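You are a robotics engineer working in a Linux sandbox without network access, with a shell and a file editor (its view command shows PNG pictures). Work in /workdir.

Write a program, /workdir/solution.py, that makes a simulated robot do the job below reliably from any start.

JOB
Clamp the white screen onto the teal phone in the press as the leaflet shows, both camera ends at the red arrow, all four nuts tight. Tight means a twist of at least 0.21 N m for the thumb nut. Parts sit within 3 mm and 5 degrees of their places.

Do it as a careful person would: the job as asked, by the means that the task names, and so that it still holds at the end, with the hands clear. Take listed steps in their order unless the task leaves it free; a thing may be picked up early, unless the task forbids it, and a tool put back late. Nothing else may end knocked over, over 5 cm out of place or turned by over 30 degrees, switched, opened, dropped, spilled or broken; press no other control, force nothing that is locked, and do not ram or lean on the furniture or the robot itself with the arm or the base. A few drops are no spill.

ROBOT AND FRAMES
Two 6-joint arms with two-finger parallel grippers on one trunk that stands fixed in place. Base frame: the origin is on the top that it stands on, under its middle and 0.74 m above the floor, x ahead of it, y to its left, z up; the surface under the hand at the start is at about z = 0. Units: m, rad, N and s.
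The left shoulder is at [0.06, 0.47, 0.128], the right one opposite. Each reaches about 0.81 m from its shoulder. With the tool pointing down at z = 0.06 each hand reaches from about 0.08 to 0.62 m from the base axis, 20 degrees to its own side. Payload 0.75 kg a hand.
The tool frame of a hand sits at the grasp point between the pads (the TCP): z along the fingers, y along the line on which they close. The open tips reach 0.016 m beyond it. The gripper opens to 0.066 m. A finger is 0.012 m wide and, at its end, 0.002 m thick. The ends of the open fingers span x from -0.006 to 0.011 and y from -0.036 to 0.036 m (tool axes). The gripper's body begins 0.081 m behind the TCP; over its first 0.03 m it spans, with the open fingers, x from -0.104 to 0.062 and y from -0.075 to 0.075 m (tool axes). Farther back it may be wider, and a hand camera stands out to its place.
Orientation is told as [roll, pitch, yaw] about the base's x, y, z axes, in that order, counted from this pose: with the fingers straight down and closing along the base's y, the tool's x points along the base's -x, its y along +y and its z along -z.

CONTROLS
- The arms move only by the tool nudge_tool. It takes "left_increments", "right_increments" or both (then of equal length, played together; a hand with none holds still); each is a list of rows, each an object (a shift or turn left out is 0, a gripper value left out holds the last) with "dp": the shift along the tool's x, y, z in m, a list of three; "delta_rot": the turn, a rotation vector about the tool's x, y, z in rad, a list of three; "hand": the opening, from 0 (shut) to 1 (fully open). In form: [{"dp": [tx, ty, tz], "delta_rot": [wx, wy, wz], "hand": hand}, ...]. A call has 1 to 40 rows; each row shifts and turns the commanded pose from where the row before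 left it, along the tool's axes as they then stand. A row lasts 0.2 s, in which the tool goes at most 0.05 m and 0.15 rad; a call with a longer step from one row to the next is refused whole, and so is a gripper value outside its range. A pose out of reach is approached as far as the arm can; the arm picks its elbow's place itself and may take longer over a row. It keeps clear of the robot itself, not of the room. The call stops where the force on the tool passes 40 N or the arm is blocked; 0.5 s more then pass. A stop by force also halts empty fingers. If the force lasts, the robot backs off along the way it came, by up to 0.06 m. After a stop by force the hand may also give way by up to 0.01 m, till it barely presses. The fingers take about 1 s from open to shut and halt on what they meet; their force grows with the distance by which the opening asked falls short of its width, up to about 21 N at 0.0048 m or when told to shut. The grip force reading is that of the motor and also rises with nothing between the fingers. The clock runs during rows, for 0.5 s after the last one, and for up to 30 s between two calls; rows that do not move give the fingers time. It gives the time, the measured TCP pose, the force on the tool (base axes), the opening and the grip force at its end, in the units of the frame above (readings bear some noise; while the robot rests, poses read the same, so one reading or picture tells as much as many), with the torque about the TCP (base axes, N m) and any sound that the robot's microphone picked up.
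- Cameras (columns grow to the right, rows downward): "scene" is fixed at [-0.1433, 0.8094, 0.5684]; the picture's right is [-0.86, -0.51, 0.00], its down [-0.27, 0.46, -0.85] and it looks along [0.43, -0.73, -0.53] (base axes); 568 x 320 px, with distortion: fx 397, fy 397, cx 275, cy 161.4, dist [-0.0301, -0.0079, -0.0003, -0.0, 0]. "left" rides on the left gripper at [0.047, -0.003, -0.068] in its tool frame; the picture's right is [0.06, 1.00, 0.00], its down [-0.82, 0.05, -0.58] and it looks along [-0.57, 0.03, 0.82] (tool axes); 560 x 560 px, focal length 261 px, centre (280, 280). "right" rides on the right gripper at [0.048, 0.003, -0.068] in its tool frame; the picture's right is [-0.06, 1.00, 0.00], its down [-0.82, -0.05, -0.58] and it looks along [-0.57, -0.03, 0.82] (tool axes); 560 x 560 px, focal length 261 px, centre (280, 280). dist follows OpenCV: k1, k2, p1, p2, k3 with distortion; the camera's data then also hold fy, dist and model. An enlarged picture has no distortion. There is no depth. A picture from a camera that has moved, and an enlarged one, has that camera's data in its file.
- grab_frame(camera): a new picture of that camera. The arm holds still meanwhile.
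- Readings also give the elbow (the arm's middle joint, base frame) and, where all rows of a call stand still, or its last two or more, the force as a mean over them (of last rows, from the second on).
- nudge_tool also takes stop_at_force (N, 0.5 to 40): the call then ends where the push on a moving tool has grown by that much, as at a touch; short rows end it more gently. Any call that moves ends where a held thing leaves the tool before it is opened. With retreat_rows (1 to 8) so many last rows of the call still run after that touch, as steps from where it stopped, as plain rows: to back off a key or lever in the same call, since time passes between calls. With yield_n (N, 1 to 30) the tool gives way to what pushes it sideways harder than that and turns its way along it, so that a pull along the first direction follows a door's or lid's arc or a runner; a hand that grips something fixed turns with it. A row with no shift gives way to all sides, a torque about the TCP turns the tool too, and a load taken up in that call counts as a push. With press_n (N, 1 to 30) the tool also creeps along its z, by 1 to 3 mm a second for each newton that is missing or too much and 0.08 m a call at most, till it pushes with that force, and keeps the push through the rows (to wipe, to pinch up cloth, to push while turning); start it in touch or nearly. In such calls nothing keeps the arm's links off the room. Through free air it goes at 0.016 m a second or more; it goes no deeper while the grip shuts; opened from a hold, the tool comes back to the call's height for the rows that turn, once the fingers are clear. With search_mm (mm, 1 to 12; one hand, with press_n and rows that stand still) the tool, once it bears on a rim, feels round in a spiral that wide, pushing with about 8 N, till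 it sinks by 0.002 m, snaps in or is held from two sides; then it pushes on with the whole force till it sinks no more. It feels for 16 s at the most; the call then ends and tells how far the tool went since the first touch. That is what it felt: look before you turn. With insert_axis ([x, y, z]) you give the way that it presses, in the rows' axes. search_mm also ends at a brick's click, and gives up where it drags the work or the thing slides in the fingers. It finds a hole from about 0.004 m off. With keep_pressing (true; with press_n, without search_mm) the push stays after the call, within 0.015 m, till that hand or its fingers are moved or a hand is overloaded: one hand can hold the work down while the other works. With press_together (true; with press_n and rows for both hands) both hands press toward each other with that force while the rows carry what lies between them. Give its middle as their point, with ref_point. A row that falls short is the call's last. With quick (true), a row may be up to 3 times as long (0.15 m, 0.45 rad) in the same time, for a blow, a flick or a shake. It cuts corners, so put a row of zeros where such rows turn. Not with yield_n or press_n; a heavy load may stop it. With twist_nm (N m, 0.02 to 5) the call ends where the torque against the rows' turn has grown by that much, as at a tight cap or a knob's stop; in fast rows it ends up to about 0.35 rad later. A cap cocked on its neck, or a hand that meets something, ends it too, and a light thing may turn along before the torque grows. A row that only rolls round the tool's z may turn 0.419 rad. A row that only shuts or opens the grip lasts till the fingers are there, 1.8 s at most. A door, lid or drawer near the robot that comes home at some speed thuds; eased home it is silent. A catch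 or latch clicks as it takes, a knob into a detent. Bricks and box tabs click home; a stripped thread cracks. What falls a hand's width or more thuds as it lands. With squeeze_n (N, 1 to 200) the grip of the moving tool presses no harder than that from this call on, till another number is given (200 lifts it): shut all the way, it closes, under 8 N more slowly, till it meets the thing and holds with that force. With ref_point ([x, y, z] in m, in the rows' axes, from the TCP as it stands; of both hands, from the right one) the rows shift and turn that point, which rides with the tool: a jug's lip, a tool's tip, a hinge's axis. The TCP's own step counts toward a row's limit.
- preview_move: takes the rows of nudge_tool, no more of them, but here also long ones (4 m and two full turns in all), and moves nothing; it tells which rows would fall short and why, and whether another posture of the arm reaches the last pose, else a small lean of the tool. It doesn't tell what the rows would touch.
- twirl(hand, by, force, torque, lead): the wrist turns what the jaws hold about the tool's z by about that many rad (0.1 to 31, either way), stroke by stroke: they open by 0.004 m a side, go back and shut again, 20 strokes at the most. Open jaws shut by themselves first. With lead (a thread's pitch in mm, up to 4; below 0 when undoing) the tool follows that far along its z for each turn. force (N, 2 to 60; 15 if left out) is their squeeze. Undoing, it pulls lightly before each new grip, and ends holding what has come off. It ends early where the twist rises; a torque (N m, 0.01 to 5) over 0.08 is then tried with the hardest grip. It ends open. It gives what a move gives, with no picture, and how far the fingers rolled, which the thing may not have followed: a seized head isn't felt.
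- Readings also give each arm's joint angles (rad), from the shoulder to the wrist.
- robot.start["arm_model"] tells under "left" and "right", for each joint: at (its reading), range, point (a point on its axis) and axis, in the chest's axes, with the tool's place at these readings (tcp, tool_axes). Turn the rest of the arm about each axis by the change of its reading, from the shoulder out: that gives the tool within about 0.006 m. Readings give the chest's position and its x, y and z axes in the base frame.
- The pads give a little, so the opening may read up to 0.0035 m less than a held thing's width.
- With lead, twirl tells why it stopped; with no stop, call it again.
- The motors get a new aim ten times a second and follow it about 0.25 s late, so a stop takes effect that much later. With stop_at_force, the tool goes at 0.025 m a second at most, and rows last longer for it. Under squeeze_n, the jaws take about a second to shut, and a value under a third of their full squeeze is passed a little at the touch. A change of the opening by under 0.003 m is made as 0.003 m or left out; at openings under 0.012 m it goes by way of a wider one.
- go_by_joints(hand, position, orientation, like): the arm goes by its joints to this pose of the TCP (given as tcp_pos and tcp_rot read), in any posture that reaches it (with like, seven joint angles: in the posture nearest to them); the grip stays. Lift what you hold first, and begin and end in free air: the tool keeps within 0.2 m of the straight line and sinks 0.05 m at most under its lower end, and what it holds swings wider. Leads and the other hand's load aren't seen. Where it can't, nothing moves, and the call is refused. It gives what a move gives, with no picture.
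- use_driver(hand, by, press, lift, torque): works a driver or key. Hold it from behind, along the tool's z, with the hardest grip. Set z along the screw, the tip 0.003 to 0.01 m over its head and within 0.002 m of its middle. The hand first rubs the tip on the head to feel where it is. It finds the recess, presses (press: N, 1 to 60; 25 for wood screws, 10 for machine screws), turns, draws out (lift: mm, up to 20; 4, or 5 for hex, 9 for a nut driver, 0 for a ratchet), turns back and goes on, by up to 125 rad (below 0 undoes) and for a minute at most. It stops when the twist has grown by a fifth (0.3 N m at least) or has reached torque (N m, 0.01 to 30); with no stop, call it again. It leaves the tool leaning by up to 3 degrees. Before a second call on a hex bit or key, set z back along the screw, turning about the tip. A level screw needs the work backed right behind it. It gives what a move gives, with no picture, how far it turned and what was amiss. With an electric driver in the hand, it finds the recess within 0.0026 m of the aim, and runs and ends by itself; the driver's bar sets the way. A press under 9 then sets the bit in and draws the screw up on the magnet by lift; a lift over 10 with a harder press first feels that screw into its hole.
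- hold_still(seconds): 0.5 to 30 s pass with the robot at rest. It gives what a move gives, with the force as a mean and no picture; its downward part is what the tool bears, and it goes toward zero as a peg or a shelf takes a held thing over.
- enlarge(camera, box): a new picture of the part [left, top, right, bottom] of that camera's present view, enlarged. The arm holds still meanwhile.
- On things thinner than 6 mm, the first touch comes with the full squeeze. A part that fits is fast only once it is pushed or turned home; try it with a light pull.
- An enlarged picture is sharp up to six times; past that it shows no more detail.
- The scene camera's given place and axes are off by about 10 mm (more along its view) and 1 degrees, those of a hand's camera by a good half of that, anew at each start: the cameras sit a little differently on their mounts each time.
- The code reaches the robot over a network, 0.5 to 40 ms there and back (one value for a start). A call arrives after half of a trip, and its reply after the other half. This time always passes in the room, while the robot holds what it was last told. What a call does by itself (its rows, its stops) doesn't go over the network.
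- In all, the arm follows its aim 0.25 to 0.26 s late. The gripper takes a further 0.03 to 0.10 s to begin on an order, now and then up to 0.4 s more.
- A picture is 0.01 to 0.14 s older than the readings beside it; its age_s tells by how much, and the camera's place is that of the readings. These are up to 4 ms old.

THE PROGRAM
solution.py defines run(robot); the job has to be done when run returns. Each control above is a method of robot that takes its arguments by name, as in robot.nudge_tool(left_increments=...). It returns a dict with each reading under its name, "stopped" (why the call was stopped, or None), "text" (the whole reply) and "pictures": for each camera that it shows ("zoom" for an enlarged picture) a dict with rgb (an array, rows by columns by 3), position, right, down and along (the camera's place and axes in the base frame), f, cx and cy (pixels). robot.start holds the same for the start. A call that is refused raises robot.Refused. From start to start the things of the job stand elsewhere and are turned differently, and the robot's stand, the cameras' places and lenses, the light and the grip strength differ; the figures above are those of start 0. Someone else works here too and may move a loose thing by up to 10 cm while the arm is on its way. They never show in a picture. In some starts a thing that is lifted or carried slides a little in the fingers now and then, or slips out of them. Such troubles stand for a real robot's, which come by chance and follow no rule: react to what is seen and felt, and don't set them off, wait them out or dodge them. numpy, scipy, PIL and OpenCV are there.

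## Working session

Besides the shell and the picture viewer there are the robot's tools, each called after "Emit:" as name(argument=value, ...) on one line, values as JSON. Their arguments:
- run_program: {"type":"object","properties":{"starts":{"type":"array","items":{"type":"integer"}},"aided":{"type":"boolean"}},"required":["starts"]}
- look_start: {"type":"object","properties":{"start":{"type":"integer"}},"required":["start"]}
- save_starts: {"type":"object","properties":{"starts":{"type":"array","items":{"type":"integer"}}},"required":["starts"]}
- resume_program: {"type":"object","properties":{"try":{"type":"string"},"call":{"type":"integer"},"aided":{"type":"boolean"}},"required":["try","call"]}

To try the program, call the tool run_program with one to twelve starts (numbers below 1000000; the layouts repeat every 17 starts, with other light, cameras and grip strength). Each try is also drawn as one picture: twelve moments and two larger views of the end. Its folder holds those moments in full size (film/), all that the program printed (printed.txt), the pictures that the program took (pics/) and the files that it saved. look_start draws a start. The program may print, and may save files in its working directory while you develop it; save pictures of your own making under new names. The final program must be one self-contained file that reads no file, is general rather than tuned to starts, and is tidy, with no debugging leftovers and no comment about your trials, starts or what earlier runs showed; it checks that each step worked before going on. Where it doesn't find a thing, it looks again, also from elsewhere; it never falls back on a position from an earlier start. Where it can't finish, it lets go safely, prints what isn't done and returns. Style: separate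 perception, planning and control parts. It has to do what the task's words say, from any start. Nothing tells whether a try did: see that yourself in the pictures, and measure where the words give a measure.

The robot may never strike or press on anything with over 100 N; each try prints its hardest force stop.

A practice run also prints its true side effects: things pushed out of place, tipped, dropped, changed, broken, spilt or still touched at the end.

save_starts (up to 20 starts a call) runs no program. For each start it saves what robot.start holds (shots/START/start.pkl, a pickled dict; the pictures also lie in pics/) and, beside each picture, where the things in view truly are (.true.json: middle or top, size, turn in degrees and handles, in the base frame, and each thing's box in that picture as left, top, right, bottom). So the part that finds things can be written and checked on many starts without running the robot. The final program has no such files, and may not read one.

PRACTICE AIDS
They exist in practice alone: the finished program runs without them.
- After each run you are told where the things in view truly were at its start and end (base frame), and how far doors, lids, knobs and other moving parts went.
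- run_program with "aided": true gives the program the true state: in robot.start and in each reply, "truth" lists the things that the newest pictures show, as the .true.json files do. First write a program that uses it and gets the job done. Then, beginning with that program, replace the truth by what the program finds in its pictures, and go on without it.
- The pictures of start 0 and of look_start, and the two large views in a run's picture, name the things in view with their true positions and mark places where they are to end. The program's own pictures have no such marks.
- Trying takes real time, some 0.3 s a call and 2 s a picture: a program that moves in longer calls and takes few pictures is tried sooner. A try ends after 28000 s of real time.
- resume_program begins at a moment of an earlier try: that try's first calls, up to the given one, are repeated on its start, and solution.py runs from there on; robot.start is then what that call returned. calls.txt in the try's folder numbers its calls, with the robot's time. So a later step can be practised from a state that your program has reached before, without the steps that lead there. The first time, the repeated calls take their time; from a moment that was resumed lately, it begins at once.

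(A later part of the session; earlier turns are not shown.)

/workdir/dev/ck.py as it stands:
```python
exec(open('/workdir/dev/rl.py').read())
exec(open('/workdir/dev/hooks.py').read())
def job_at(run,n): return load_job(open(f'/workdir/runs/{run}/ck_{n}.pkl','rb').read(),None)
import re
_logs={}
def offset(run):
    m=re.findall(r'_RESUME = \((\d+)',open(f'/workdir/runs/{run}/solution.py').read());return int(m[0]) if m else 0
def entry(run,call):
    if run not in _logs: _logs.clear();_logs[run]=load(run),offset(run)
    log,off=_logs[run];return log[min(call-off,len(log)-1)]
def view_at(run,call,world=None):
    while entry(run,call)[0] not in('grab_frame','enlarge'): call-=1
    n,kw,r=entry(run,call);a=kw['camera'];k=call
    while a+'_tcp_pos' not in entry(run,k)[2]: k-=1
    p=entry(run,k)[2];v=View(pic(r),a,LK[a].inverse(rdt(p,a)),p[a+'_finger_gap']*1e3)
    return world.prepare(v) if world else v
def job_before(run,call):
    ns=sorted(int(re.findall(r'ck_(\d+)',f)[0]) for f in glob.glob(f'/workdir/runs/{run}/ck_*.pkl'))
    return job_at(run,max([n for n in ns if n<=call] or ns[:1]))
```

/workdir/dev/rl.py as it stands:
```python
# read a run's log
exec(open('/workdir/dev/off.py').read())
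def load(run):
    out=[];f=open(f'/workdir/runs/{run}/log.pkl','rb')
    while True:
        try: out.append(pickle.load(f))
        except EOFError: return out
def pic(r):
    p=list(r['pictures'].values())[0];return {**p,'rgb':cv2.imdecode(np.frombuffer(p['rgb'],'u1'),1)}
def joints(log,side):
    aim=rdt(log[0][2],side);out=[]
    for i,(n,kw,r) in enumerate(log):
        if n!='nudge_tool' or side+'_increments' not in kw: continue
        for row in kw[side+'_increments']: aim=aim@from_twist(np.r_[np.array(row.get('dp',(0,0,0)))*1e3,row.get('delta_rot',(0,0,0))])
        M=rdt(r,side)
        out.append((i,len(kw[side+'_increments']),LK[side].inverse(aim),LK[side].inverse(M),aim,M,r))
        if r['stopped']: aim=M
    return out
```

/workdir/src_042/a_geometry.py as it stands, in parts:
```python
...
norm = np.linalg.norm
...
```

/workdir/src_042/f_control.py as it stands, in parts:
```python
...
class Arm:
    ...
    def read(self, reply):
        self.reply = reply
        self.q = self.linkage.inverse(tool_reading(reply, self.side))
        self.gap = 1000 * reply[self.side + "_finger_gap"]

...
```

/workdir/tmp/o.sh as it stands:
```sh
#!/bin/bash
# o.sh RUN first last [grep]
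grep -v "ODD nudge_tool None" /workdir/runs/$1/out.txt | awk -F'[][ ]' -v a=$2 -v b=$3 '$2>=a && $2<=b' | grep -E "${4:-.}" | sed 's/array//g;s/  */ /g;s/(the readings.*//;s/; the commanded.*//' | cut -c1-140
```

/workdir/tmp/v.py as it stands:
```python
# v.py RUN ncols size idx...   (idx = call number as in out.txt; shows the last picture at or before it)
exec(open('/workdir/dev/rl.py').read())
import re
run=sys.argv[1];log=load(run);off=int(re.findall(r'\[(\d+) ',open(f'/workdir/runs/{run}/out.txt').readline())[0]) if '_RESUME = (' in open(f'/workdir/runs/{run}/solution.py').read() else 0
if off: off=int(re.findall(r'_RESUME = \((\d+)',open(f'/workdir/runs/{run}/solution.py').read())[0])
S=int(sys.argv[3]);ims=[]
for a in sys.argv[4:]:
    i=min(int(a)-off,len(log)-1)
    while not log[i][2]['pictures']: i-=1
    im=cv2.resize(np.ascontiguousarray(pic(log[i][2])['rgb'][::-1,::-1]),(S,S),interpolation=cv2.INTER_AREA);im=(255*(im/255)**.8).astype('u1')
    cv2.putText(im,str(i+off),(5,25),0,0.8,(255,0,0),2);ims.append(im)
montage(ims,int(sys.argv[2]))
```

View /workdir/tmp/a.png

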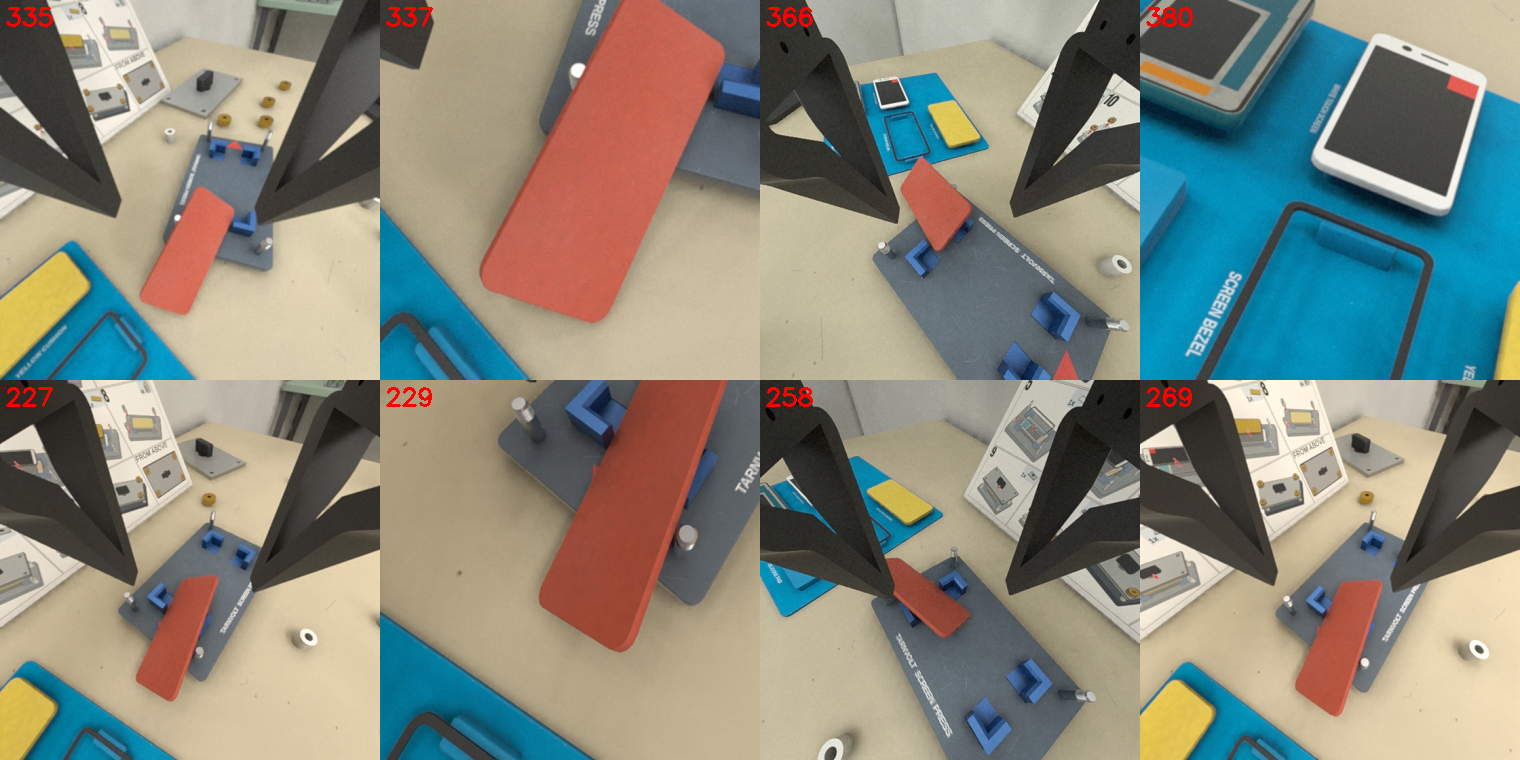

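```bash
cd /workdir && cat > tmp/q5.py <<'E'
exec(open('/workdir/dev/ck.py').read())
import os
for run in sorted(os.listdir('runs')):
    p=f'runs/{run}/out.txt'
    if not os.path.exists(p) or int(run[:3])<20: continue
    lines=open(p).read().split('\n')
    for k,l in enumerate(lines):
        if 'ODD' in l and 'left the tool' in l:
            c=int(re.findall(r'\[(\d+)',l)[0]);side=re.findall(r'\((\w+) hand',l)[0]
            tk=[x for x in lines[:k] if '] take' in x]
            if not tk: continue
            tk=tk[-1];ct=int(re.findall(r'\[(\d+)',tk)[0])
            if c-ct>12: continue
            try:
                n,kw,r=entry(run,c)
            except Exception as e: print(run,'?');continue
            at=np.array([float(x) for x in re.findall(r'at \[(.*?)\]',tk)[0].split()])
            T=rdt(r,side)
            print(run,c,'calls since take',c-ct,re.findall(r'take (.*?) at',tk)[0],re.findall(r'row \d+',l)[0],'of',len(kw[side+'_increments']),'moved',norm(T[:2,3]-at[:2]).round(),'z',T[2,3].round(),'dt',round(r['time']-entry(run,ct+1)[2]['time'],1))
E
python tmp/q5.py
```

```text
023_start3 676 calls since take 5 thumb nut row 9 of 27 moved 132.0 z 99.0 dt 6.4
027_start16 910 calls since take 2 thumb nut row 6 of 7 moved 13.0 z 82.0 dt 2.2
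030_start15 534 calls since take 2 pressure plate row 10 of 10 moved 8.0 z 130.0 dt 3.1
038_start34 312 calls since take 2 screen row 6 of 8 moved 7.0 z 72.0 dt 2.3
040_start23 288 calls since take 5 phone row 7 of 21 moved 126.0 z 129.0 dt 5.6
040_start23 610 calls since take 2 thumb nut row 7 of 8 moved 4.0 z 82.0 dt 2.4
040_start28 802 calls since take 2 thumb nut row 5 of 7 moved 9.0 z 69.0 dt 1.9
042_start36 947 calls since take 2 thumb nut row 8 of 8 moved 14.0 z 93.0 dt 2.7
042_start36 1131 calls since take 2 thumb nut row 6 of 7 moved 17.0 z 83.0 dt 2.1
042_start36 1432 calls since take 2 thumb nut row 5 of 7 moved 17.0 z 74.0 dt 2.0
```

```bash
cd /workdir && bash tmp/o.sh 042_start37 330 847 "INJ|TROUBLE|FOUND|PLAN|take|RESULT|put|PUSH|hold" | head -90; echo; bash tmp/o.sh 042_start42 900 1157 "INJ|TROUBLE|FOUND|PLAN|take|RESULT|put|NEW" | head -30
```

```text
[331 527s] RESULT phone sup 0.91 col 1.00 seen 0.75 [ 0.62 -0.98 -0.87 0.18 0.36 -0.18]
[331 527s] PLAN bezel left cost 1.24 tilt 18 seat [298.12 -56.98]
[339 539s] take bezel at [337.17 193.29 10.91] err [-0.82 0.2 1.01 -0.15 -0. -0.34]
[343 543s] hold [-1.14 0.08 -1.45 -0.17 -0.31 0.24] gap 57.2 
[347 552s] INJECTED bezel 0.67 [334.24 25.23 71.41] in press frame [ 34.28 -83. 71.41]
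[347 552s] TROUBLE injected drop
[356 562s] FOUND sup 0.93 col 1.00 seen 1.00 (([334.81, 24.96, -2.3 ]), ([-0.06, 0.31, 0.95]))
[356 562s] TROUBLE no arm can bring a bezel to its seat
[367 574s] FOUND sup 0.77 col 1.00 seen 1.00 (([334.45, 24.99, -1.89]), ([-0.05, 0.31, 0.95]))
[367 574s] TROUBLE no arm can bring a bezel to its seat
[375 582s] FOUND sup 0.60 col 0.67 seen 0.65 (([333.58, 27.22, -18.89]), ([0.19, 0.19, 0.96]))
[375 582s] TROUBLE no arm can bring a bezel to its seat
[387 603s] FOUND None None
[389 604s] FOUND None None
[391 605s] FOUND None None
[393 606s] FOUND None None
[395 607s] FOUND None None
[400 612s] FOUND None None
[402 615s] FOUND sup 0.45 col 1.00 seen 0.80 (([367.15, 6.96, -35.45]), ([-0.63, -0.25, 0.74]))
[404 616s] FOUND None None
[408 618s] RESULT bezel None None
[411 622s] RESULT bezel None None
[414 627s] RESULT bezel None None
[417 632s] RESULT bezel None None
[417 632s] TROUBLE the bezel is not in its seat
[425 645s] FOUND None None
[427 648s] FOUND None None
[429 649s] FOUND None None
[431 650s] FOUND None None
[433 651s] FOUND None None
[435 652s] FOUND sup 0.42 col 0.64 seen 0.87 (([332.53, -25.3 , 28.46]), ([0.39, 0.02, 0.92]))
[440 657s] FOUND None None
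[442 658s] FOUND None None
[444 659s] FOUND None None
[446 660s] FOUND None None
[448 661s] FOUND None None
[453 667s] FOUND None None
[455 670s] FOUND None None
[457 674s] FOUND None None
[459 674s] FOUND None None
[463 676s] RESULT bezel sup 0.94 col 0.69 seen 0.74 [-3.37 -2.89 0.53 0.59 -0.84 -0.16]
[466 680s] RESULT bezel None None
[469 685s] RESULT bezel None None
[472 690s] RESULT bezel None None
[472 690s] TROUBLE the bezel is not in its seat
[478 700s] PLAN bezel right cost 1.65 tilt 0 seat [297.93 -56.38]
[488 718s] take bezel at [297.82 -56.41 25.36] err [ 0.57 1.32 2.08 0.16 -0.09 -0.06]
[492 722s] hold [-0.3 -0.45 -1.79 0.1 -0.43 0.37] gap 57.6 
[497 724s] TROUBLE the bezel is not as it should be in the fingers
[502 730s] hold [-0.21 0.26 0.61 -0.07 -0.42 -0.02] gap 57.6 
[504 734s] put down [ 220.35 -198.37 0. ] [ 0. -0. 1.] [ 0.24 1.54 4.74 0.51 -0.62 -0.27]
[507 738s] PLAN bezel right cost 0.77 tilt 0 seat [297.93 -56.38]
[512 743s] FOUND sup 0.49 col 0.81 seen 1.00 (([ 221.1 , -198.61, 2.92]), ([0. , 0.08, 1. ]))
[517 750s] FOUND None None
[519 754s] FOUND None None
[521 755s] FOUND None None
[523 756s] FOUND None None
[525 757s] FOUND None None
[527 758s] FOUND None None
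[532 763s] FOUND None None
[534 764s] FOUND sup 0.45 col 1.00 seen 0.29 (([ 287.31, -103.07, 4.92]), ([-0.03, -0.06, 1. ]))
[536 765s] FOUND None None
[538 766s] FOUND None None
[540 767s] FOUND None None
[545 773s] FOUND None None
[547 776s] FOUND None None
[549 779s] FOUND None None
[551 780s] FOUND None None
[553 782s] FOUND None None
[555 783s] FOUND None None
[557 784s] FOUND None None
[562 790s] FOUND sup 0.83 col 0.70 seen 0.61 (([ 222.41, -199.24, 3.36]), ([ 0.01, -0.02, 1. ]))
[562 790s] PLAN bezel right cost 0.81 tilt 6 seat [297.93 -56.38]
[567 797s] FOUND sup 0.42 col 0.81 seen 1.00 (([ 221.25, -199.24, 2.91]), ([ 0.04, -0.01, 1. ]))
[572 804s] FOUND None None
[574 805s] FOUND None None
[576 806s] FOUND None None
[578 807s] FOUND None None
[580 808s] FOUND None None
[585 814s] FOUND None None
[587 815s] FOUND sup 0.50 col 1.00 seen 0.31 (([ 287.29, -107.01, 6.15]), ([-0.07, -0.02, 1. ]))
[589 816s] FOUND None None
[591 817s] FOUND None None
[593 818s] FOUND None None
[598 824s] FOUND None None
[600 827s] FOUND None None
[602 830s] FOUND None None
[604 831s] FOUND None None
[606 832s] FOUND None None
[608 833s] FOUND None None

[905 1299s] take thumb nut at [477.03 44.3 0.61] err [-0.56 -0.68 -2.37 0.13 0.01 0.1 ]
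[913 1308s] INJECTED thumb nut 0.28 [415.41 15.8 71.56] in press frame [53.6 86. 71.56]
[913 1308s] TROUBLE injected drop
[920 1315s] NEW thumb nut [413.54 13.33 0. ]
[922 1316s] PLAN thumb nut right cost 0.03 tilt 0 table [200. 0.]
[932 1336s] take thumb nut at [ 131.06 -263.67 -0.04] err [ 0.68 -0.18 -0.51 -0.3 -0.24 -0.06]
[941 1348s] put down [200.86 -0.39 -0. ] [-0. -0. 1.] [ 0.81 -0.32 -0.3 -0.33 -0.27 -0.05]
[944 1353s] PLAN thumb nut left cost 0.02 tilt 0 seat [303.47 172.09]
[955 1373s] take thumb nut at [201.8 -1.69 0.13] err [-0.39 -0.86 -1.01 -0.09 -0.19 0.22]
[959 1377s] TROUBLE the nut sits askew in the fingers
[966 1385s] put down [201.51 -2.67 -0. ] [ 0. -0. 1.] [-0.3 -0.99 -0. 0.02 -0.01 -0.23]
[972 1392s] PLAN thumb nut left cost 0.03 tilt 0 seat [303.65 171.66]
[980 1401s] take thumb nut at [201. -3.02 0.13] err [ 0.09 0.11 -1.41 0.07 -0.12 -0.11]
[1092 1548s] TROUBLE no arm can bring a thumb nut to its seat
[1098 1556s] NEW thumb nut [413.95 13.26 0. ]
[1100 1557s] TROUBLE no arm can bring a thumb nut to its seat
[1109 1568s] NEW thumb nut [413.81 13.06 0. ]
[1111 1568s] TROUBLE no arm can bring a thumb nut to its seat
[1117 1576s] NEW thumb nut [413.92 12.99 0. ]
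[1119 1576s] TROUBLE no arm can bring a thumb nut to its seat
[1130 1587s] TROUBLE no arm can bring a thumb nut to its seat
[1136 1595s] NEW thumb nut [414.02 13.25 0. ]
[1138 1596s] TROUBLE no arm can bring a thumb nut to its seat
[1147 1607s] NEW thumb nut [413.95 13.02 0. ]
[1149 1608s] TROUBLE no arm can bring a thumb nut to its seat
[1155 1615s] NEW thumb nut [414.24 13.2 0. ]
```

```bash
cd /workdir && bash tmp/o.sh 042_start38 0 6000 "INJ|TROUBLE|TWIST|started|stretch|PLAN thumb" | awk '{ if ($3=="TWIST") printf "%s %s; ", $1, $4; else print "\n" $0 }' | cut -c1-900 | head -70
```

```text
[60 98s] stretch 614.17 [0. 0. 0. 0. 0. 0.] ('right', 11)

[94 154s] stretch 542.33 [-10.18 36.95 0. 0. 0. 6.3 ] None

[183 294s] INJECTED corner block 1.0 [348. 28.54 67.07] in press frame [-58.3 -26.2 67.07]

[183 294s] TROUBLE injected drop

[392 662s] INJECTED bezel 1.0 [379.21 -27.43 66.05] in press frame [ 0.2 -2.22 66.05]

[392 662s] TROUBLE injected drop

[554 856s] INJECTED sleeve 0.62 [362.49 -66.19 72.66] in press frame [ 36.7 -23.01 72.66]

[554 856s] TROUBLE injected drop

[696 1032s] PLAN thumb nut right cost 0.02 tilt 0 seat [ 346.85 -117.53]

[712 1054s] INJECTED thumb nut 0.52 [ 342.49 -264.99 86.97] in press frame [231.9 -68.47 86.97]

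[712 1054s] TROUBLE injected drop

[729 1078s] PLAN thumb nut right cost 0.73 tilt 0 seat [ 346.85 -117.53]

[761 1141s] started [-0.82 -1.1 2.82] [(([283., -91., 8.]), 99.0, 0, [0.0, 0.015])]
[821 0.05; [872 0.16; [914 0.11; [961 0.17; [1000 0.12; [1048 0.11; [1086 0.11; [1123 0.11; [1161 0.09; [1203 0.06; [1241 0.09; [1278 0.12; [1320 0.07; [1368 0.1; [1406 0.08; [1455 0.09; [1499 0.06; [1548 0.08; [1586 0.09; [1623 0.1; 
[1623 1961s] TROUBLE the nut does not get tight
[1683 0.09; [1724 0.03; [1762 0.05; [1803 0.05; [1851 0.08; [1893 0.1; [1935 0.11; [1976 0.07; [2024 0.07; [2072 0.1; [2119 0.14; [2158 0.04; [2204 0.06; [2253 0.07; [2303 0.08; [2352 0.1; [2400 0.16; [2448 0.13; [2495 0.1; [2543 0.14; 
[2543 2835s] TROUBLE the nut does not get tight
[2598 0.13; [2636 0.05; [2674 0.08; [2721 0.08; [2767 0.09; [2805 0.08; [2852 0.09; [2900 0.11; [2948 0.18; [2984 0.11; [3024 0.11; [3063 0.16; [3101 0.16; [3141 0.14; [3183 0.17; [3221 0.12; [3260 0.16; [3303 0.19; [3349 0.21; [3398 0.19; 
[3398 3642s] TROUBLE the nut does not get tight
[3466 0.19; [3515 0.2; [3558 0.19; [3612 0.22; [3670 0.27; [3717 0.24; [3763 0.23; [3813 0.21; [3865 0.26; [3924 0.23; [3967 0.18; [4016 0.24; [4065 0.22; [4108 0.2; [4155 0.22; [4202 0.24; [4251 0.27; [4309 0.27; [4345 0.2; [4391 0.26; 
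[4391 4569s] TROUBLE the nut does not get tight
[4467 0.34; 
[4472 4655s] PLAN thumb nut right cost 0.13 tilt 0 seat [ 440.56 -102.9 ]

[4500 4691s] started [-1.16 -2.06 5.71] [(([283., -91., 8.]), 99.0, 0, [0.0, 0.015])]
[4598 0.42; 
[4603 4820s] PLAN thumb nut right cost 0.03 tilt 0 table [200. 0.]

[4623 4846s] PLAN thumb nut left cost 0.02 tilt 0 seat [328.27 56.84]

[4652 4890s] started [-1.62 0.39 5.69] [(([328., 52., 62.]), 38.0, 0, [0.055, 0.07])]
[4752 0.41; 
[4757 5020s] PLAN thumb nut right cost 0.53 tilt 0 table [200. 0.]

[4779 5054s] PLAN thumb nut left cost 0.53 tilt 0 seat [420.34 67.49]

[4810 5099s] started [-4.11 1.27 5.54] [(([326., 52., 57.]), -177.0, 0, [0.049, 0.064])]
[4895 0.44; [4925 0.46; [4955 0.49; [5015 0.16; [5063 0.23; [5100 0.17; [5152 0.26; [5194 0.2; [5245 0.2; [5285 0.18; [5323 0.14; [5370 0.23; [5426 0.25; [5468 0.22; [5504 0.19; [5544 0.33; [5575 0.56; 
```

```bash
cd /workdir && bash tmp/o.sh 042_start38 712 830 | grep -v "twist" | head -50; bash tmp/o.sh 042_start38 830 5600 "nut z" | awk 'NR%12==0' | head -40; python tmp/v.py 042_start38 4 380 722 738 746 752 761 770 1700 4420
```

```text
[712 1054s] INJECTED thumb nut 0.52 [ 342.49 -264.99 86.97] in press frame [231.9 -68.47 86.97]
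[712 1054s] TROUBLE injected drop
[719 1063s] search thumb nut [ 343.15 -262.04]
[719 1063s] NEW thumb nut [ 315.49 -283.96 0. ]
[721 1065s] DOUBT thumb nut None
[721 1065s] FOUND sup 0.80 col 0.96 seen 1.00 (([ 315.15, -285.16, -1.36]), ([-0.61, 0.08, 0.79]))
[724 1073s] search thumb nut [ 380. -240.]
[727 1076s] search thumb nut [ 220. -240.]
[727 1076s] NEW thumb nut [ 224.44 -222.86 0. ]
[729 1078s] PLAN thumb nut right cost 0.73 tilt 0 seat [ 346.85 -117.53]
[734 1088s] DOUBT thumb nut sup 0.77 col 1.00 seen 1.00
[734 1088s] FOUND sup 0.75 col 1.00 seen 1.00 (([ 314.65, -285.19, -0. ]), ([-0.61, 0.04, 0.79]))
[734 1088s] change [-0.68 -0.68 0.96] [-1.14 -2.2 -0.27]
[737 1097s] DOUBT thumb nut sup 0.82 col 1.00 seen 1.00
[737 1097s] FOUND sup 0.82 col 1.00 seen 1.00 (([ 314.49, -285.18, -0.11]), ([-0.6 , 0.08, 0.8 ]))
[737 1097s] change [-1. -0.32 0.8 ] [ 0.59 -0.5 -0.21]
[740 1108s] take thumb nut at [ 312.79 -289.39 4.69] err [-0.84 -0.69 -0.44 0.17 0.14 -0.18]
[744 1113s] hold [-0.1 0.02 -0.59 0.25 0.65 1.5 ] gap 25.7 
[746 1126s] arrived [ 0.7 -0.15 5.2 0.2 -0.67 0.09] bend 1.35
[748 1127s] hold [ 0.01 0.02 0.03 -0.18 0.06 0.24] gap 25.7 
[752 1129s] stud [-1.04 -0.49 -0.37 0.09 -0.08 -0.05] True
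[752 1129s] ready [-12. -2.67 31.86 0.22 -0.9 -0.36] [ 1.65 0.04 18.14]
[756 1134s] above [-0.54 -0.72 10.74 -0.01 0.07 -0.25]
[757 1135s] down [ 0.13 -0.47 2.42 -0.24 0.13 -0.07]
[761 1141s] hold [-0.12 0.03 -0.07 0.21 0.83 6.25] gap 25.0 
[761 1141s] started [-0.82 -1.1 2.82] [(([283., -91., 8.]), 99.0, 0, [0.0, 0.015])]
[769 1150s] nut z 43.98 [ 0.01 -1.46 7.11] [(([283., -91., 8.]), 99.0, 0, [0.0, 0.015])]
[773 1153s] nut z 44.30 [-1.39 -1.08 1.98] [(([283., -91., 8.]), 99.0, 0, [0.0, 0.015])]
[777 1156s] nut z 44.42 [0.33 1.29 1.65] [(([283., -91., 8.]), 99.0, 0, [0.0, 0.015])]
[821 1198s] TWIST 0.05
[825 1202s] nut z 44.43 [ 1.17 -0.56 4.38] [(([283., -91., 8.]), 99.0, 0, [0.0, 0.015])]
[829 1206s] nut z 44.07 [1.84 1.03 1.96] [(([283., -91., 8.]), 99.0, 0, [0.0, 0.015])]
[1004 1371s] nut z 44.17 [ 0.45 -2.61 2.64] [(([283., -91., 8.]), 99.0, 0, [0.0, 0.015])]
[1173 1532s] nut z 44.13 [-0.49 -0.57 1.96] [(([283., -91., 8.]), 99.0, 0, [0.0, 0.015])]
[1372 1724s] nut z 44.26 [ 0.01 -0.53 4.05] [(([283., -91., 8.]), 99.0, 0, [0.0, 0.015])]
[1515 1857s] nut z 44.15 [ 0.31 -0.6 1.93] [(([283., -91., 8.]), 99.0, 0, [0.0, 0.015])]
[1728 2069s] nut z 44.20 [ 0.19 -0.89 3.65] [(([283., -91., 8.]), 99.0, 0, [0.0, 0.015])]
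[1897 2229s] nut z 44.33 [-0.78 -2.93 2.4 ] [(([283., -91., 8.]), 99.0, 0, [0.0, 0.015])]
[2036 2359s] nut z 44.18 [-1.18 0.63 3.79] [(([283., -91., 8.]), 99.0, 0, [0.0, 0.015])]
[2208 2523s] nut z 44.23 [ 0.55 -1.55 4.08] [(([283., -91., 8.]), 99.0, 0, [0.0, 0.015])]
[2356 2660s] nut z 44.17 [-0.56 -2.34 3.87] [(([283., -91., 8.]), 99.0, 0, [0.0, 0.015])]
[2499 2795s] nut z 44.21 [-0.03 -2.59 6.97] [(([283., -91., 8.]), 99.0, 0, [0.0, 0.015])]
[2678 2971s] nut z 44.18 [-0.41 -2.5 3.67] [(([283., -91., 8.]), 99.0, 0, [0.0, 0.015])]
[2817 3103s] nut z 44.15 [-0.11 0.18 2.82] [(([283., -91., 8.]), 99.0, 0, [0.0, 0.015])]
[2960 3238s] nut z 44.16 [0.21 0.9 2.81] [(([283., -91., 8.]), 99.0, 0, [0.0, 0.015])]
[3075 3343s] nut z 44.09 [ 1.18 -0.35 2.93] [(([283., -91., 8.]), 99.0, 0, [0.0, 0.015])]
[3195 3454s] nut z 44.19 [-0.59 1.93 2.73] [(([283., -91., 8.]), 99.0, 0, [0.0, 0.015])]
[3315 3564s] nut z 44.47 [-1.37 2.74 2.75] [(([283., -91., 8.]), 99.0, 0, [0.0, 0.015])]
[3479 3725s] nut z 44.16 [1.51 0.93 2.81] [(([283., -91., 8.]), 99.0, 0, [0.0, 0.015])]
[3625 3862s] nut z 44.29 [-0.87 2.27 2.72] [(([283., -91., 8.]), 99.0, 0, [0.0, 0.015])]
[3776 4002s] nut z 44.48 [0.27 0.79 2.71] [(([283., -91., 8.]), 99.0, 0, [0.0, 0.015])]
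[3937 4150s] nut z 44.27 [-0.56 0.07 2.79] [(([283., -91., 8.]), 99.0, 0, [0.0, 0.015])]
[4078 4282s] nut z 44.27 [0.34 2.21 2.68] [(([283., -91., 8.]), 99.0, 0, [0.0, 0.015])]
[4214 4406s] nut z 44.15 [-0.67 2.79 2.83] [(([283., -91., 8.]), 99.0, 0, [0.0, 0.015])]
[4357 4538s] nut z 44.08 [ 1.61 -0.18 2.78] [(([283., -91., 8.]), 99.0, 0, [0.0, 0.015])]
[4539 4746s] nut z 51.35 [ 0.55 -0.43 0.89] [(([283., -91., 8.]), 99.0, 0, [0.0, 0.015])]
[4709 4971s] nut z 49.49 [ 0.47 -0.16 0.38] [(([328., 52., 57.]), 80.0, 0, [0.05, 0.065])]
[4944 5271s] nut z 48.69 [-0.21 0.73 -2.43] [(([326., 52., 57.]), -177.0, 0, [0.049, 0.064])]
[5076 5400s] nut z 44.04 [-1.06 1.79 2.69] [(([326., 52., 57.]), -179.0, 0, [0.049, 0.064])]
[5207 5522s] nut z 44.03 [-0.41 -0.37 2.74] [(([326., 52., 57.]), -179.0, 0, [0.049, 0.064])]
[5336 5640s] nut z 44.10 [-0.93 0.96 2.84] [(([326., 52., 57.]), -179.0, 0, [0.049, 0.064])]
[5481 5774s] nut z 43.95 [-3.59 3.75 2.71] [(([326., 53., 57.]), -179.0, 0, [0.049, 0.064])]
```

View /workdir/tmp/a.png

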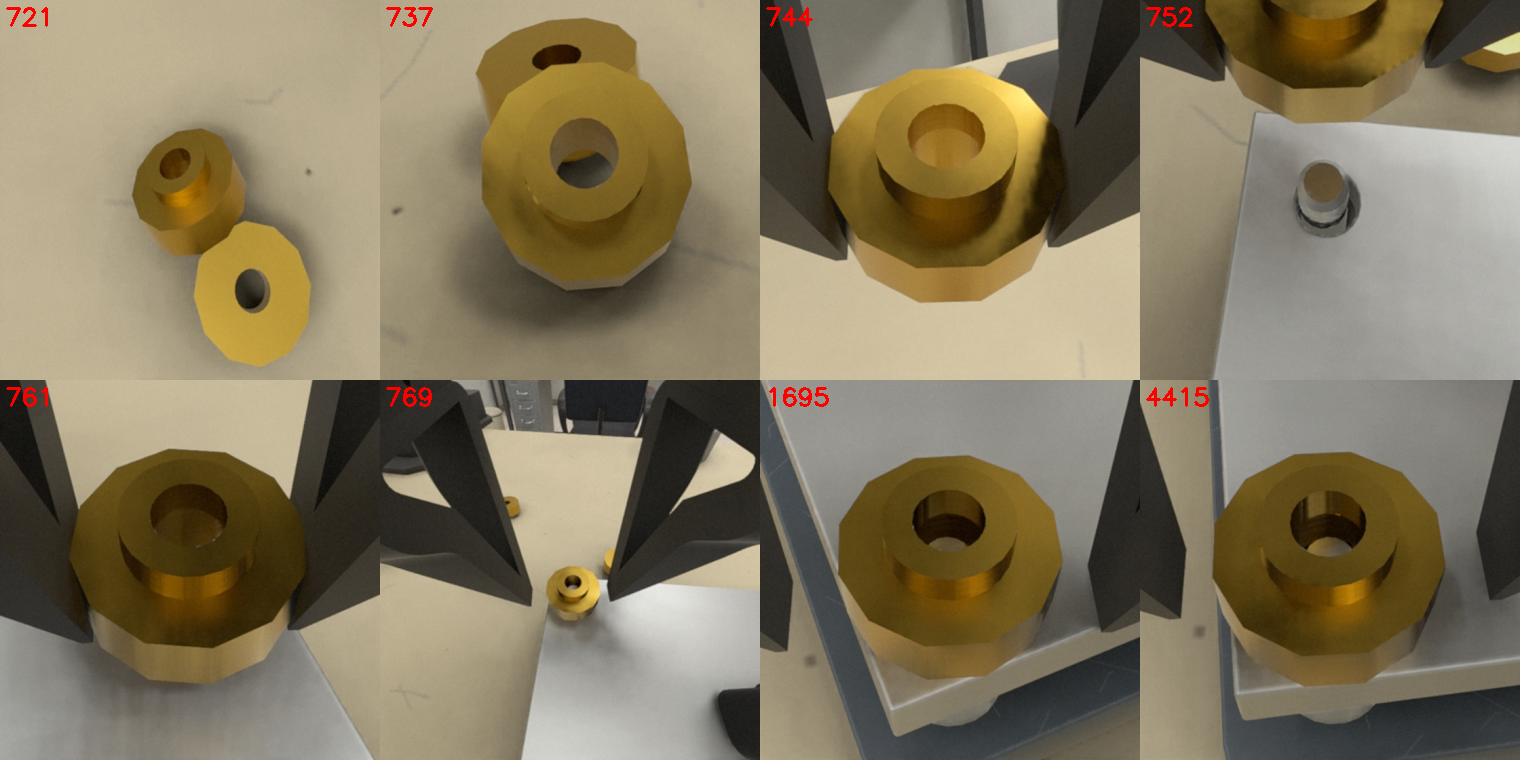

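```bash
cd /workdir && sed -n 298,335p src/c_perception.py; sed -n 1,135p src/b_things.py
```

```text
def guesses(view, camera, kind, height, allowed, grounds):
    """Level poses at which a view's colours suggest a thing of this kind, with their scores.

    `allowed` tells for an array of points whether the thing's anchor may be there, and `grounds`
    are the colours that it may lie on.
    """
    (anchor, colour), shape = kind.anchor, kind.shape
    step, reach = np.clip(kind.radius / 18, 2.0, 8), 480 if kind in SMALL else 620
    spots = on_plane(camera, view.rays(np.argwhere(view.labels == colour)[:, ::-1]),
                     height + anchor[2])
    spots = spots[in_workspace(spots) & overlooks(camera, spots, reach)]
    spots = np.unique((spots / step).round(), axis=0) * step
    spots = spots[allowed(spots), :2]
    if not len(spots):
        return []
    count = int(np.clip(kind.period * kind.radius / 6, 1, 90))
    turns = np.array([level_pose(0, 0, height, kind.period * k / count) for k in range(count)])
    poses = np.repeat(turns[None], len(spots), axis=0)
    poses[..., :2, 3] = spots[:, None] - turns[:, :2, :3] @ anchor
    poses = poses.reshape(-1, 4, 4)
    upper = ~shape.hides(np.array([0, 0, 1e4]), shape.patches, -0.1)
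    level = 0 if kind in SMALL else 1
    scores = view.look_up(level, inv(camera) @ poses, shape.patches[upper],
                          [2 + shape.colours[upper]])[0].mean(1)
    poses, scores = poses[scores > 0.15], scores[scores > 0.15]
    around = view.look_up(level, inv(camera) @ poses, kind.surroundings, np.add(grounds, 2))
    scores = np.sqrt(scores) * (0.25 + 0.75 * around.max(0).mean(1))
    order = np.argsort(-scores)
    order = order[scores[order] > (0.6 if kind in SMALL else 0.3)]
    found = []
    while len(order) and len(found) < 6:
        found.append((scores[order[0]], poses[order[0]]))
        order = order[norm(poses[order, :2, 3] - poses[order[0], :2, 3], axis=1)
                      > min(kind.radius + 6, 40)]
    return found



# ======================================================================================
# The things of the job: what they look like and where they belong
# ======================================================================================

OTHER, TABLE, LIGHT, SLATE, BLACK, BLUE, CYAN, TEAL, RED, YELLOW, HIDDEN = range(11)

BASE_TOP, STUD_TOP, STUD_RADIUS = 17.5, 56.0, 3.95
STUD = np.array([86.1, 46.05])
POCKET, POCKET_DEPTH = np.array([58.35, 25.35]), 5.6
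BLOCK_HEIGHT, SLEEVE_HEIGHT, NUT_HEIGHT, PLATE_THICKNESS = 24.0, 21.0, 15.0, 10.0
PLATE_SEAT, NUT_SEAT, PITCH, REST_HEIGHT = 39.0, 49.0, 1.25, 11.0
ARROW = np.array([(-83, -6), (-83, -2), (-83, 2), (-83, 6), (-87, -3.5), (-87, 0), (-87, 3.5),
                  (-91, 0)])
SHOULDERS = {"left": (60, 470, 128), "right": (60, -470, 128)}


class Shape:
    """A rigid thing as edges, patches of colour and convex solids, in its own frame.

    `faint` edges show only where they lie on the thing's silhouette.
    """

    def __init__(self):
        self.edges, self.faint = np.zeros((0, 6)), np.zeros((0, 6))
        self.patches = np.zeros((0, 3))
        self.colours = np.zeros(0, int)
        self.rods = []
        self.solids = []
        self.corners = np.zeros((0, 3))

    def line(self, start, end, count, margin=0.1):
        start, way = np.array(start, float), np.subtract(end, start)
        points = start + np.outer(np.linspace(margin, 1 - margin, count), way)
        self.edges = np.r_[self.edges, np.c_[points, np.tile(unit(way), (count, 1))]]

    def loop(self, outline, z, count, margin=0.15):
        for start, end in zip(outline, np.roll(outline, 1, 0)):
            self.line((*start, z), (*end, z), count, margin)

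    def border(self, x0, x1, y0, y1, z, radius, counts):
        """The straight stretches of a rectangle with rounded corners."""
        for y in (y0, y1):
            self.line((x0 + radius, y, z), (x1 - radius, y, z), counts[0], 0.02)
        for x in (x0, x1):
            self.line((x, y0 + radius, z), (x, y1 - radius, z), counts[1], 0.02)

    def ring(self, radius, z, count, centre=(0, 0)):
        out = circle(1, count)
        self.edges = np.r_[self.edges, np.c_[out * radius + centre, np.full(count, z),
                                             -out[:, 1], out[:, 0], np.zeros(count)]]

    def fade_edges(self):
        """Makes faint all the edges that were given so far."""
        self.faint, self.edges = self.edges, self.edges[:0]

    def rod(self, radius, start, end, count):
        """A cylinder, whose two outlines depend on where it is seen from."""
        self.rods.append((radius, np.linspace(start, end, count), unit(np.subtract(end, start))))

    def paint(self, colour, places, z):
        places = np.reshape(places, (-1, 2))
        self.patches = np.r_[self.patches, np.c_[places, np.full(len(places), z)]]
        self.colours = np.r_[self.colours, np.full(len(places), colour)]

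    def solid(self, corners):
        planes = ConvexHull(corners).equations
        self.solids.append(planes[np.unique(planes.round(5), axis=0, return_index=True)[1]])
        self.corners = np.r_[self.corners, corners]

    def prism(self, outline, z0, z1):
        self.solid([(*point, z) for point in outline for z in (z0, z1)])

    def edges_from(self, eye):
        rows = [self.edges]
        if len(self.faint):
            rays = self.faint[:, :3] - eye
            aside = np.cross(rays, self.faint[:, 3:])
            aside *= 0.05 / norm(aside, axis=1, keepdims=True)
            one, other = (self.hides(eye, eye + 2 * (rays + way), 0) for way in (aside, -aside))
            rows.append(self.faint[one != other])
        for radius, axis, along in self.rods:
            aside = np.cross(along, eye - axis[0])
            half = np.arccos(radius / max(norm(aside), radius))
            for way in (1, -1):
                out = np.cos(half) * np.cross(unit(aside), along) + way * np.sin(half) * unit(aside)
                rows.append(np.c_[axis + radius * out, np.tile(along, (len(axis), 1))])
        return np.vstack(rows)

    def hides(self, eye, points, margin):
        """Which points the solids, grown by `margin`, hide from the eye."""
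        hidden = np.zeros(len(points), bool)
        for planes in self.solids:
            near = planes[:, :3] @ eye + planes[:, 3] - margin
            far = points @ planes[:, :3].T + planes[:, 3] - margin
            cut = near / np.where(abs(near - far) < 1e-9, 1e-9, near - far)
            enter = np.where((near > 0) & (far <= 0), cut, 0).max(1)
            leave = np.where((near <= 0) & (far > 0), cut, 1).min(1)
            hidden |= (enter < leave) & ~((near > 0) & (far > 0)).any(1)
        return hidden

    def distance(self, points):
        """A lower bound on each point's distance from the solids, negative inside."""
        return np.min([(points @ planes[:, :3].T + planes[:, 3]).max(1)
                       for planes in self.solids], axis=0)


def grid(xs, ys):
    return np.array(list(itertools.product(xs, ys)), float)


def stud_shape():
    shape = Shape()
    shape.ring(3.0, STUD_TOP, 20)
    shape.rod(STUD_RADIUS, (0, 0, STUD_TOP - 8), (0, 0, STUD_TOP - 1.5), 8)
    shape.prism(circle(STUD_RADIUS, 12), BASE_TOP, STUD_TOP - 1)
    return shape


def base_shape():
    shape = Shape()
    shape.border(-102, 102, -64, 64, BASE_TOP, 7, (36, 22))
    half = 12.35
    inner, outer = POCKET - half, POCKET + half
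    for corner in CORNERS:
        pocket = rectangle(-half, half, -half, half) + POCKET * corner
        shape.loop(pocket, BASE_TOP, 6)
        shape.loop(pocket, BASE_TOP - POCKET_DEPTH, 4, 0.2)
        shape.rod(STUD_RADIUS, (*STUD * corner, BASE_TOP + 5), (*STUD * corner, STUD_TOP - 4), 6)
        shape.ring(3.0, STUD_TOP, 8, STUD * corner)
        shape.prism(circle(STUD_RADIUS, 8, STUD * corner), BASE_TOP, STUD_TOP - 1)
    shape.loop([(-98.7, 0), (-79.85, 13.65), (-79.85, -13.65)], BASE_TOP, 7)
    shape.prism(rounded_rectangle(102, 64, 7), 0, BASE_TOP - POCKET_DEPTH)
    for strip in ((-102, 102, outer[1], 64), (-102, 102, -64, -outer[1]),
```

```bash
cd /workdir && sed -n 160,207p src/b_things.py; sed -n 290,447p src/b_things.py
```

```text
        shape.line((x, y, z0), (x, y, z1), 6, 0.15)
    shape.line((-half, -half, foot), (-half, -half, floor), 2, 0.3)
    shape.loop(rectangle(-half, half, -half, half), foot, 7)
    shape.loop((half - foot) * rectangle(-1, 1, -1, 1), 0, 7)
    shape.prism(rectangle(-half, half, -half, half), 0, floor)
    profile = ((half, 0), (half, top), (lip, top), (wall, bevel), (wall, 0))
    shape.solid([(u, side, z) for u, z in profile for side in (-half, half)])
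    shape.solid([(side, u, z) for u, z in profile for side in (-half, half)])
    shape.paint(BLUE, [(9, t) for t in (-9, -3, 3, 9)] + [(t, 9) for t in (-9, -3, 3)], top)
    shape.paint(BLUE, grid((-9, -4, 1), (-9, -4, 1)), floor)
    shape.paint(BLUE, grid((-8, 0, 8), (-8, 0, 8)), 0)
    for z in (4, 12, 20):
        shape.paint(BLUE, [(half, -8), (half, 8), (-8, half), (8, half), (-half, 8),
                           (8, -half)], z)
    return shape


def sleeve_shape():
    shape = Shape()
    for z in (0, SLEEVE_HEIGHT):
        shape.ring(8.95, z, 30)
        shape.ring(4.5, z, 18)
        shape.paint(LIGHT, circle(6.7, 10), z)
        shape.paint(BLACK, circle(0.8, 3), z)
    shape.rod(8.95, (0, 0, 2), (0, 0, SLEEVE_HEIGHT - 2), 9)
    shape.prism(circle(8.95, 30), 0, SLEEVE_HEIGHT)
    return shape


def nut_shape():
    shape = Shape()
    for corner in circle(1, 12):
        shape.line((*14 * corner, 4.93), (*14 * corner, NUT_HEIGHT), 5, 0.15)
        shape.line((*8 * corner, 0), (*8 * corner, 4.93), 3, 0.25)
    shape.fade_edges()
    for z in (4.93, NUT_HEIGHT):
        shape.loop(circle(14, 12), z, 4, 0.2)
    shape.loop(circle(8, 12), 0, 2, 0.3)
    for z in (0, NUT_HEIGHT):
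        shape.ring(4.29, z, 18)
    shape.prism(circle(14, 12), 4.93, NUT_HEIGHT)
    shape.prism(circle(8, 12), 0, 4.93)
    shape.paint(YELLOW, np.r_[circle(11.5, 12), circle(7, 6)], NUT_HEIGHT)
    shape.paint(YELLOW, circle(11.5, 12), 4.93)
    shape.paint(YELLOW, circle(14, 12), 10)
    return shape



def leaflet_shape():
    """An A3 board that leans back, with its origin in the middle of its lower edge."""
    def face(across, up):
        return np.array([up * np.sin(0.475), 210 - across, up * np.cos(0.475)])
    shape = Shape()
    for across in (0, 420):
        shape.line(face(across, 0), face(across, 298), 24, 0.03)
    for up in (0, 298):
        shape.line(face(0, up), face(420, up), 36, 0.03)
    margin = np.r_[grid(range(10, 420, 25), (10,)), grid((8, 412), range(30, 290, 40))]
    for colour, spots in ((LIGHT, margin), (RED, grid((248, 260, 272), (224, 230))),
                          (YELLOW, grid((246, 258, 270), (143, 150))),
                          (YELLOW, grid((348, 360, 372), (127, 133)))):
        for spot in spots:
            shape.paint(colour, face(*spot)[:2], face(*spot)[2])
    shape.paint(TABLE, grid((-12,), range(-200, 201, 25)), 0)
    shape.solid([face(across, up) + (depth, 0, 0) for across, up in grid((0, 420), (0, 298))
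                 for depth in (0, 5)] + [(170, 210, 0), (170, -210, 0)])
    return shape


def stand_shape():
    """The robot's own post and the feet of its arms."""
    shape = Shape()
    shape.prism(circle(55, 12), 0, 700)
    for shoulder in SHOULDERS.values():
        for radius, height in ((108, 22), (78, 100), (62, 170)):
            shape.prism(circle(radius, 12, shoulder[:2]), 0, height)
    return shape


def mat_shape():
    shape = Shape()
    shape.prism(rectangle(-148, 148, -130, 130), 0, 1.5)
    shape.loop(rectangle(-148, 148, -130, 130), 0, 24, 0.02)
    return shape


FINGER_TIP, PAD_CENTRE = 16.13, 2.3


def finger_corners(gap, side):
    """The corners of one finger's hull in the tool frame, from the tip backward."""
    sections = ((0, -2.54, 7.13, 0, 2.25), (38, -16.3, 14.8, 3.85, 18.7),
                (75, -30, 32, 7.6, 28))
    return np.array([(x, side * (gap / 2 + y), FINGER_TIP - back)
                     for back, x0, x1, y0, y1 in sections for x in (x0, x1) for y in (y0, y1)])


def fingers_shape(gap):
    """The outlines that the two fingers show to their hand's camera."""
    shape = Shape()
    for side in (1, -1):
        mirror, shift = np.array([1, side, 1]), np.array([0, gap / 2, FINGER_TIP])
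        back, front, outer = shift + [[-2.54, 0.02, 0], [7.13, 0.08, 0], [7.13, 2.245, 0]]
        for start, end, count in ((back, back + 52 * np.array([-0.363, 0.101, -1]), 20),
                                  (back, front, 8),
                                  (outer, outer + 37 * np.array([0.202, 0.434, -1]), 16)):
            shape.line(start * mirror, end * mirror, count)
        for depth in (2, 6, 10, 14):
            shape.paint(BLACK, [(x, side * (gap / 2 + 0.1 * depth)) for x in (0, 5)],
                        FINGER_TIP - depth)
    return shape


@dataclass(eq=False)
class Kind:
    """One sort of thing.

    `period` is the turn after which it looks the same (0 for a round thing), `anchor` a point
    on its top with the colour seen there, and `rest` the height of what it lies on at first.
    """
    name: str
    shape: Shape
    period: float = 0.0
    anchor: tuple = None
    rest: float = 0.0

    def __post_init__(self):
        corners = self.shape.corners
        self.radius = norm(corners[:, :2], axis=1).max()
        self.height = corners[:, 2].max()
        self.middle = np.array([0, 0, self.height / 2])
        step = np.clip(self.radius / 8, 5, 12)
        span = np.arange(-self.radius - 12, self.radius + 12, step)
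        spots = np.c_[grid(span, span), np.ones(len(span) ** 2)]
        spots = spots[abs(self.shape.distance(spots + self.middle * (self.radius < 30)) - 10) < 4]
        self.surroundings = spots[::1 + len(spots) // 40]
        self.outline = np.r_[corners, self.shape.edges[::2, :3], self.shape.faint[::2, :3]]

    def spin(self, shift, most=0.12):
        """The turn about its own axis that moves its rim by `shift`, if that can be seen."""
        return min(most, shift / self.radius) if self.period else 0.0

    def bottom(self, place):
        return transform(place, self.shape.corners)[:, 2].min()

    def set_at(self, point, rotation):
        """The pose with this rotation in which the thing stands on a point of a level surface."""
        place = pose(point - rotation @ self.middle, rotation)
        return raised(place, point[2] - self.bottom(place))

    def foot(self, place):
        """The point on which the thing stands at this pose."""
        return np.r_[transform(place, self.middle)[:2], self.bottom(place)]


TURN = 2 * np.pi
STAND = Kind("robot's stand", stand_shape())
LEAFLET = Kind("leaflet", leaflet_shape())
MAT = Kind("mat", mat_shape())
BASE = Kind("press base", base_shape(), TURN, ((0, 0, BASE_TOP), SLATE))
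BLOCK = Kind("corner block", block_shape(), TURN, ((0, 0, 12), BLUE))
PAD = Kind("silicone pad", flat_shape(4.0, RED), TURN / 2, ((0, 0, 4), RED), REST_HEIGHT)
PHONE = Kind("phone", phone_shape(), TURN, ((-37, 0, 6.5), TEAL), REST_HEIGHT)
BEZEL = Kind("bezel", bezel_shape(), TURN / 2, ((0, 27.5, 2), BLACK), REST_HEIGHT)
SCREEN = Kind("screen", screen_shape(), TURN, ((-41, 18, 3), RED), REST_HEIGHT)
CUSHION = Kind("cushion", flat_shape(6.0, YELLOW), TURN / 2, ((0, 0, 6), YELLOW), REST_HEIGHT)
SLEEVE = Kind("sleeve", sleeve_shape(), 0.0, ((6.7, 0, SLEEVE_HEIGHT), LIGHT))
PLATE = Kind("pressure plate", plate_shape(), TURN / 2, ((0, 0, 40), BLACK))
NUT = Kind("thumb nut", nut_shape(), TURN / 12, ((9, 0, NUT_HEIGHT), YELLOW))
CLOSED_PRESS, STUD_END = closed_press_shape(), stud_shape()
FLATS = (PAD, PHONE, BEZEL, SCREEN, CUSHION)
SMALL = (BLOCK, NUT, SLEEVE)


def attitudes(kind):
    """The rotations in which a thing that has fallen may come to lie."""
    on_side, upside_down = rot_y(TURN / 4), rot_y(TURN / 2)
    corner_up = rot_y(2.186) @ rot_z(3 * TURN / 8)
    tippings = {BLOCK: [*(on_side @ rot_z(k * TURN / 4) for k in range(4)), upside_down, corner_up],
                NUT: [way @ rot_z(TURN / 24) for way in (rot_y(0.72), on_side, upside_down)],
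                SLEEVE: [on_side]}
    return [np.eye(3), *tippings.get(kind, ())]


def at_rest(kind, rotation):
    """The nearest rotation in which a thing rests on a level surface."""
    up = rotation[2]
    if kind is BLOCK:
        up = max((attitude[2] for attitude in attitudes(kind)), key=up.dot)
    else:
        up = up * ((0, 0, 1) if abs(up[2]) > 0.5 else (1, 1, 0))
    return Rotation.align_vectors([(0, 0, 1)], [rotation @ up])[0].as_matrix() @ rotation


def seats_of(kind):
    """Where the things of a kind belong, in the press's frame, whose arrow points along -x."""
    if kind is BLOCK:
        return [level_pose(*POCKET * corner, BASE_TOP - POCKET_DEPTH, k * TURN / 4)
                for k, corner in enumerate(CORNERS)]
    if kind in FLATS:
        return [level_pose(0, 0, BASE_TOP + sum(flat.height for flat in FLATS[:FLATS.index(kind)]))]
    if kind is PLATE:
        return [level_pose(0, 0, PLATE_SEAT)]
    height = BASE_TOP if kind is SLEEVE else NUT_SEAT
    return [level_pose(*STUD * corner, height) for corner in CORNERS]
```

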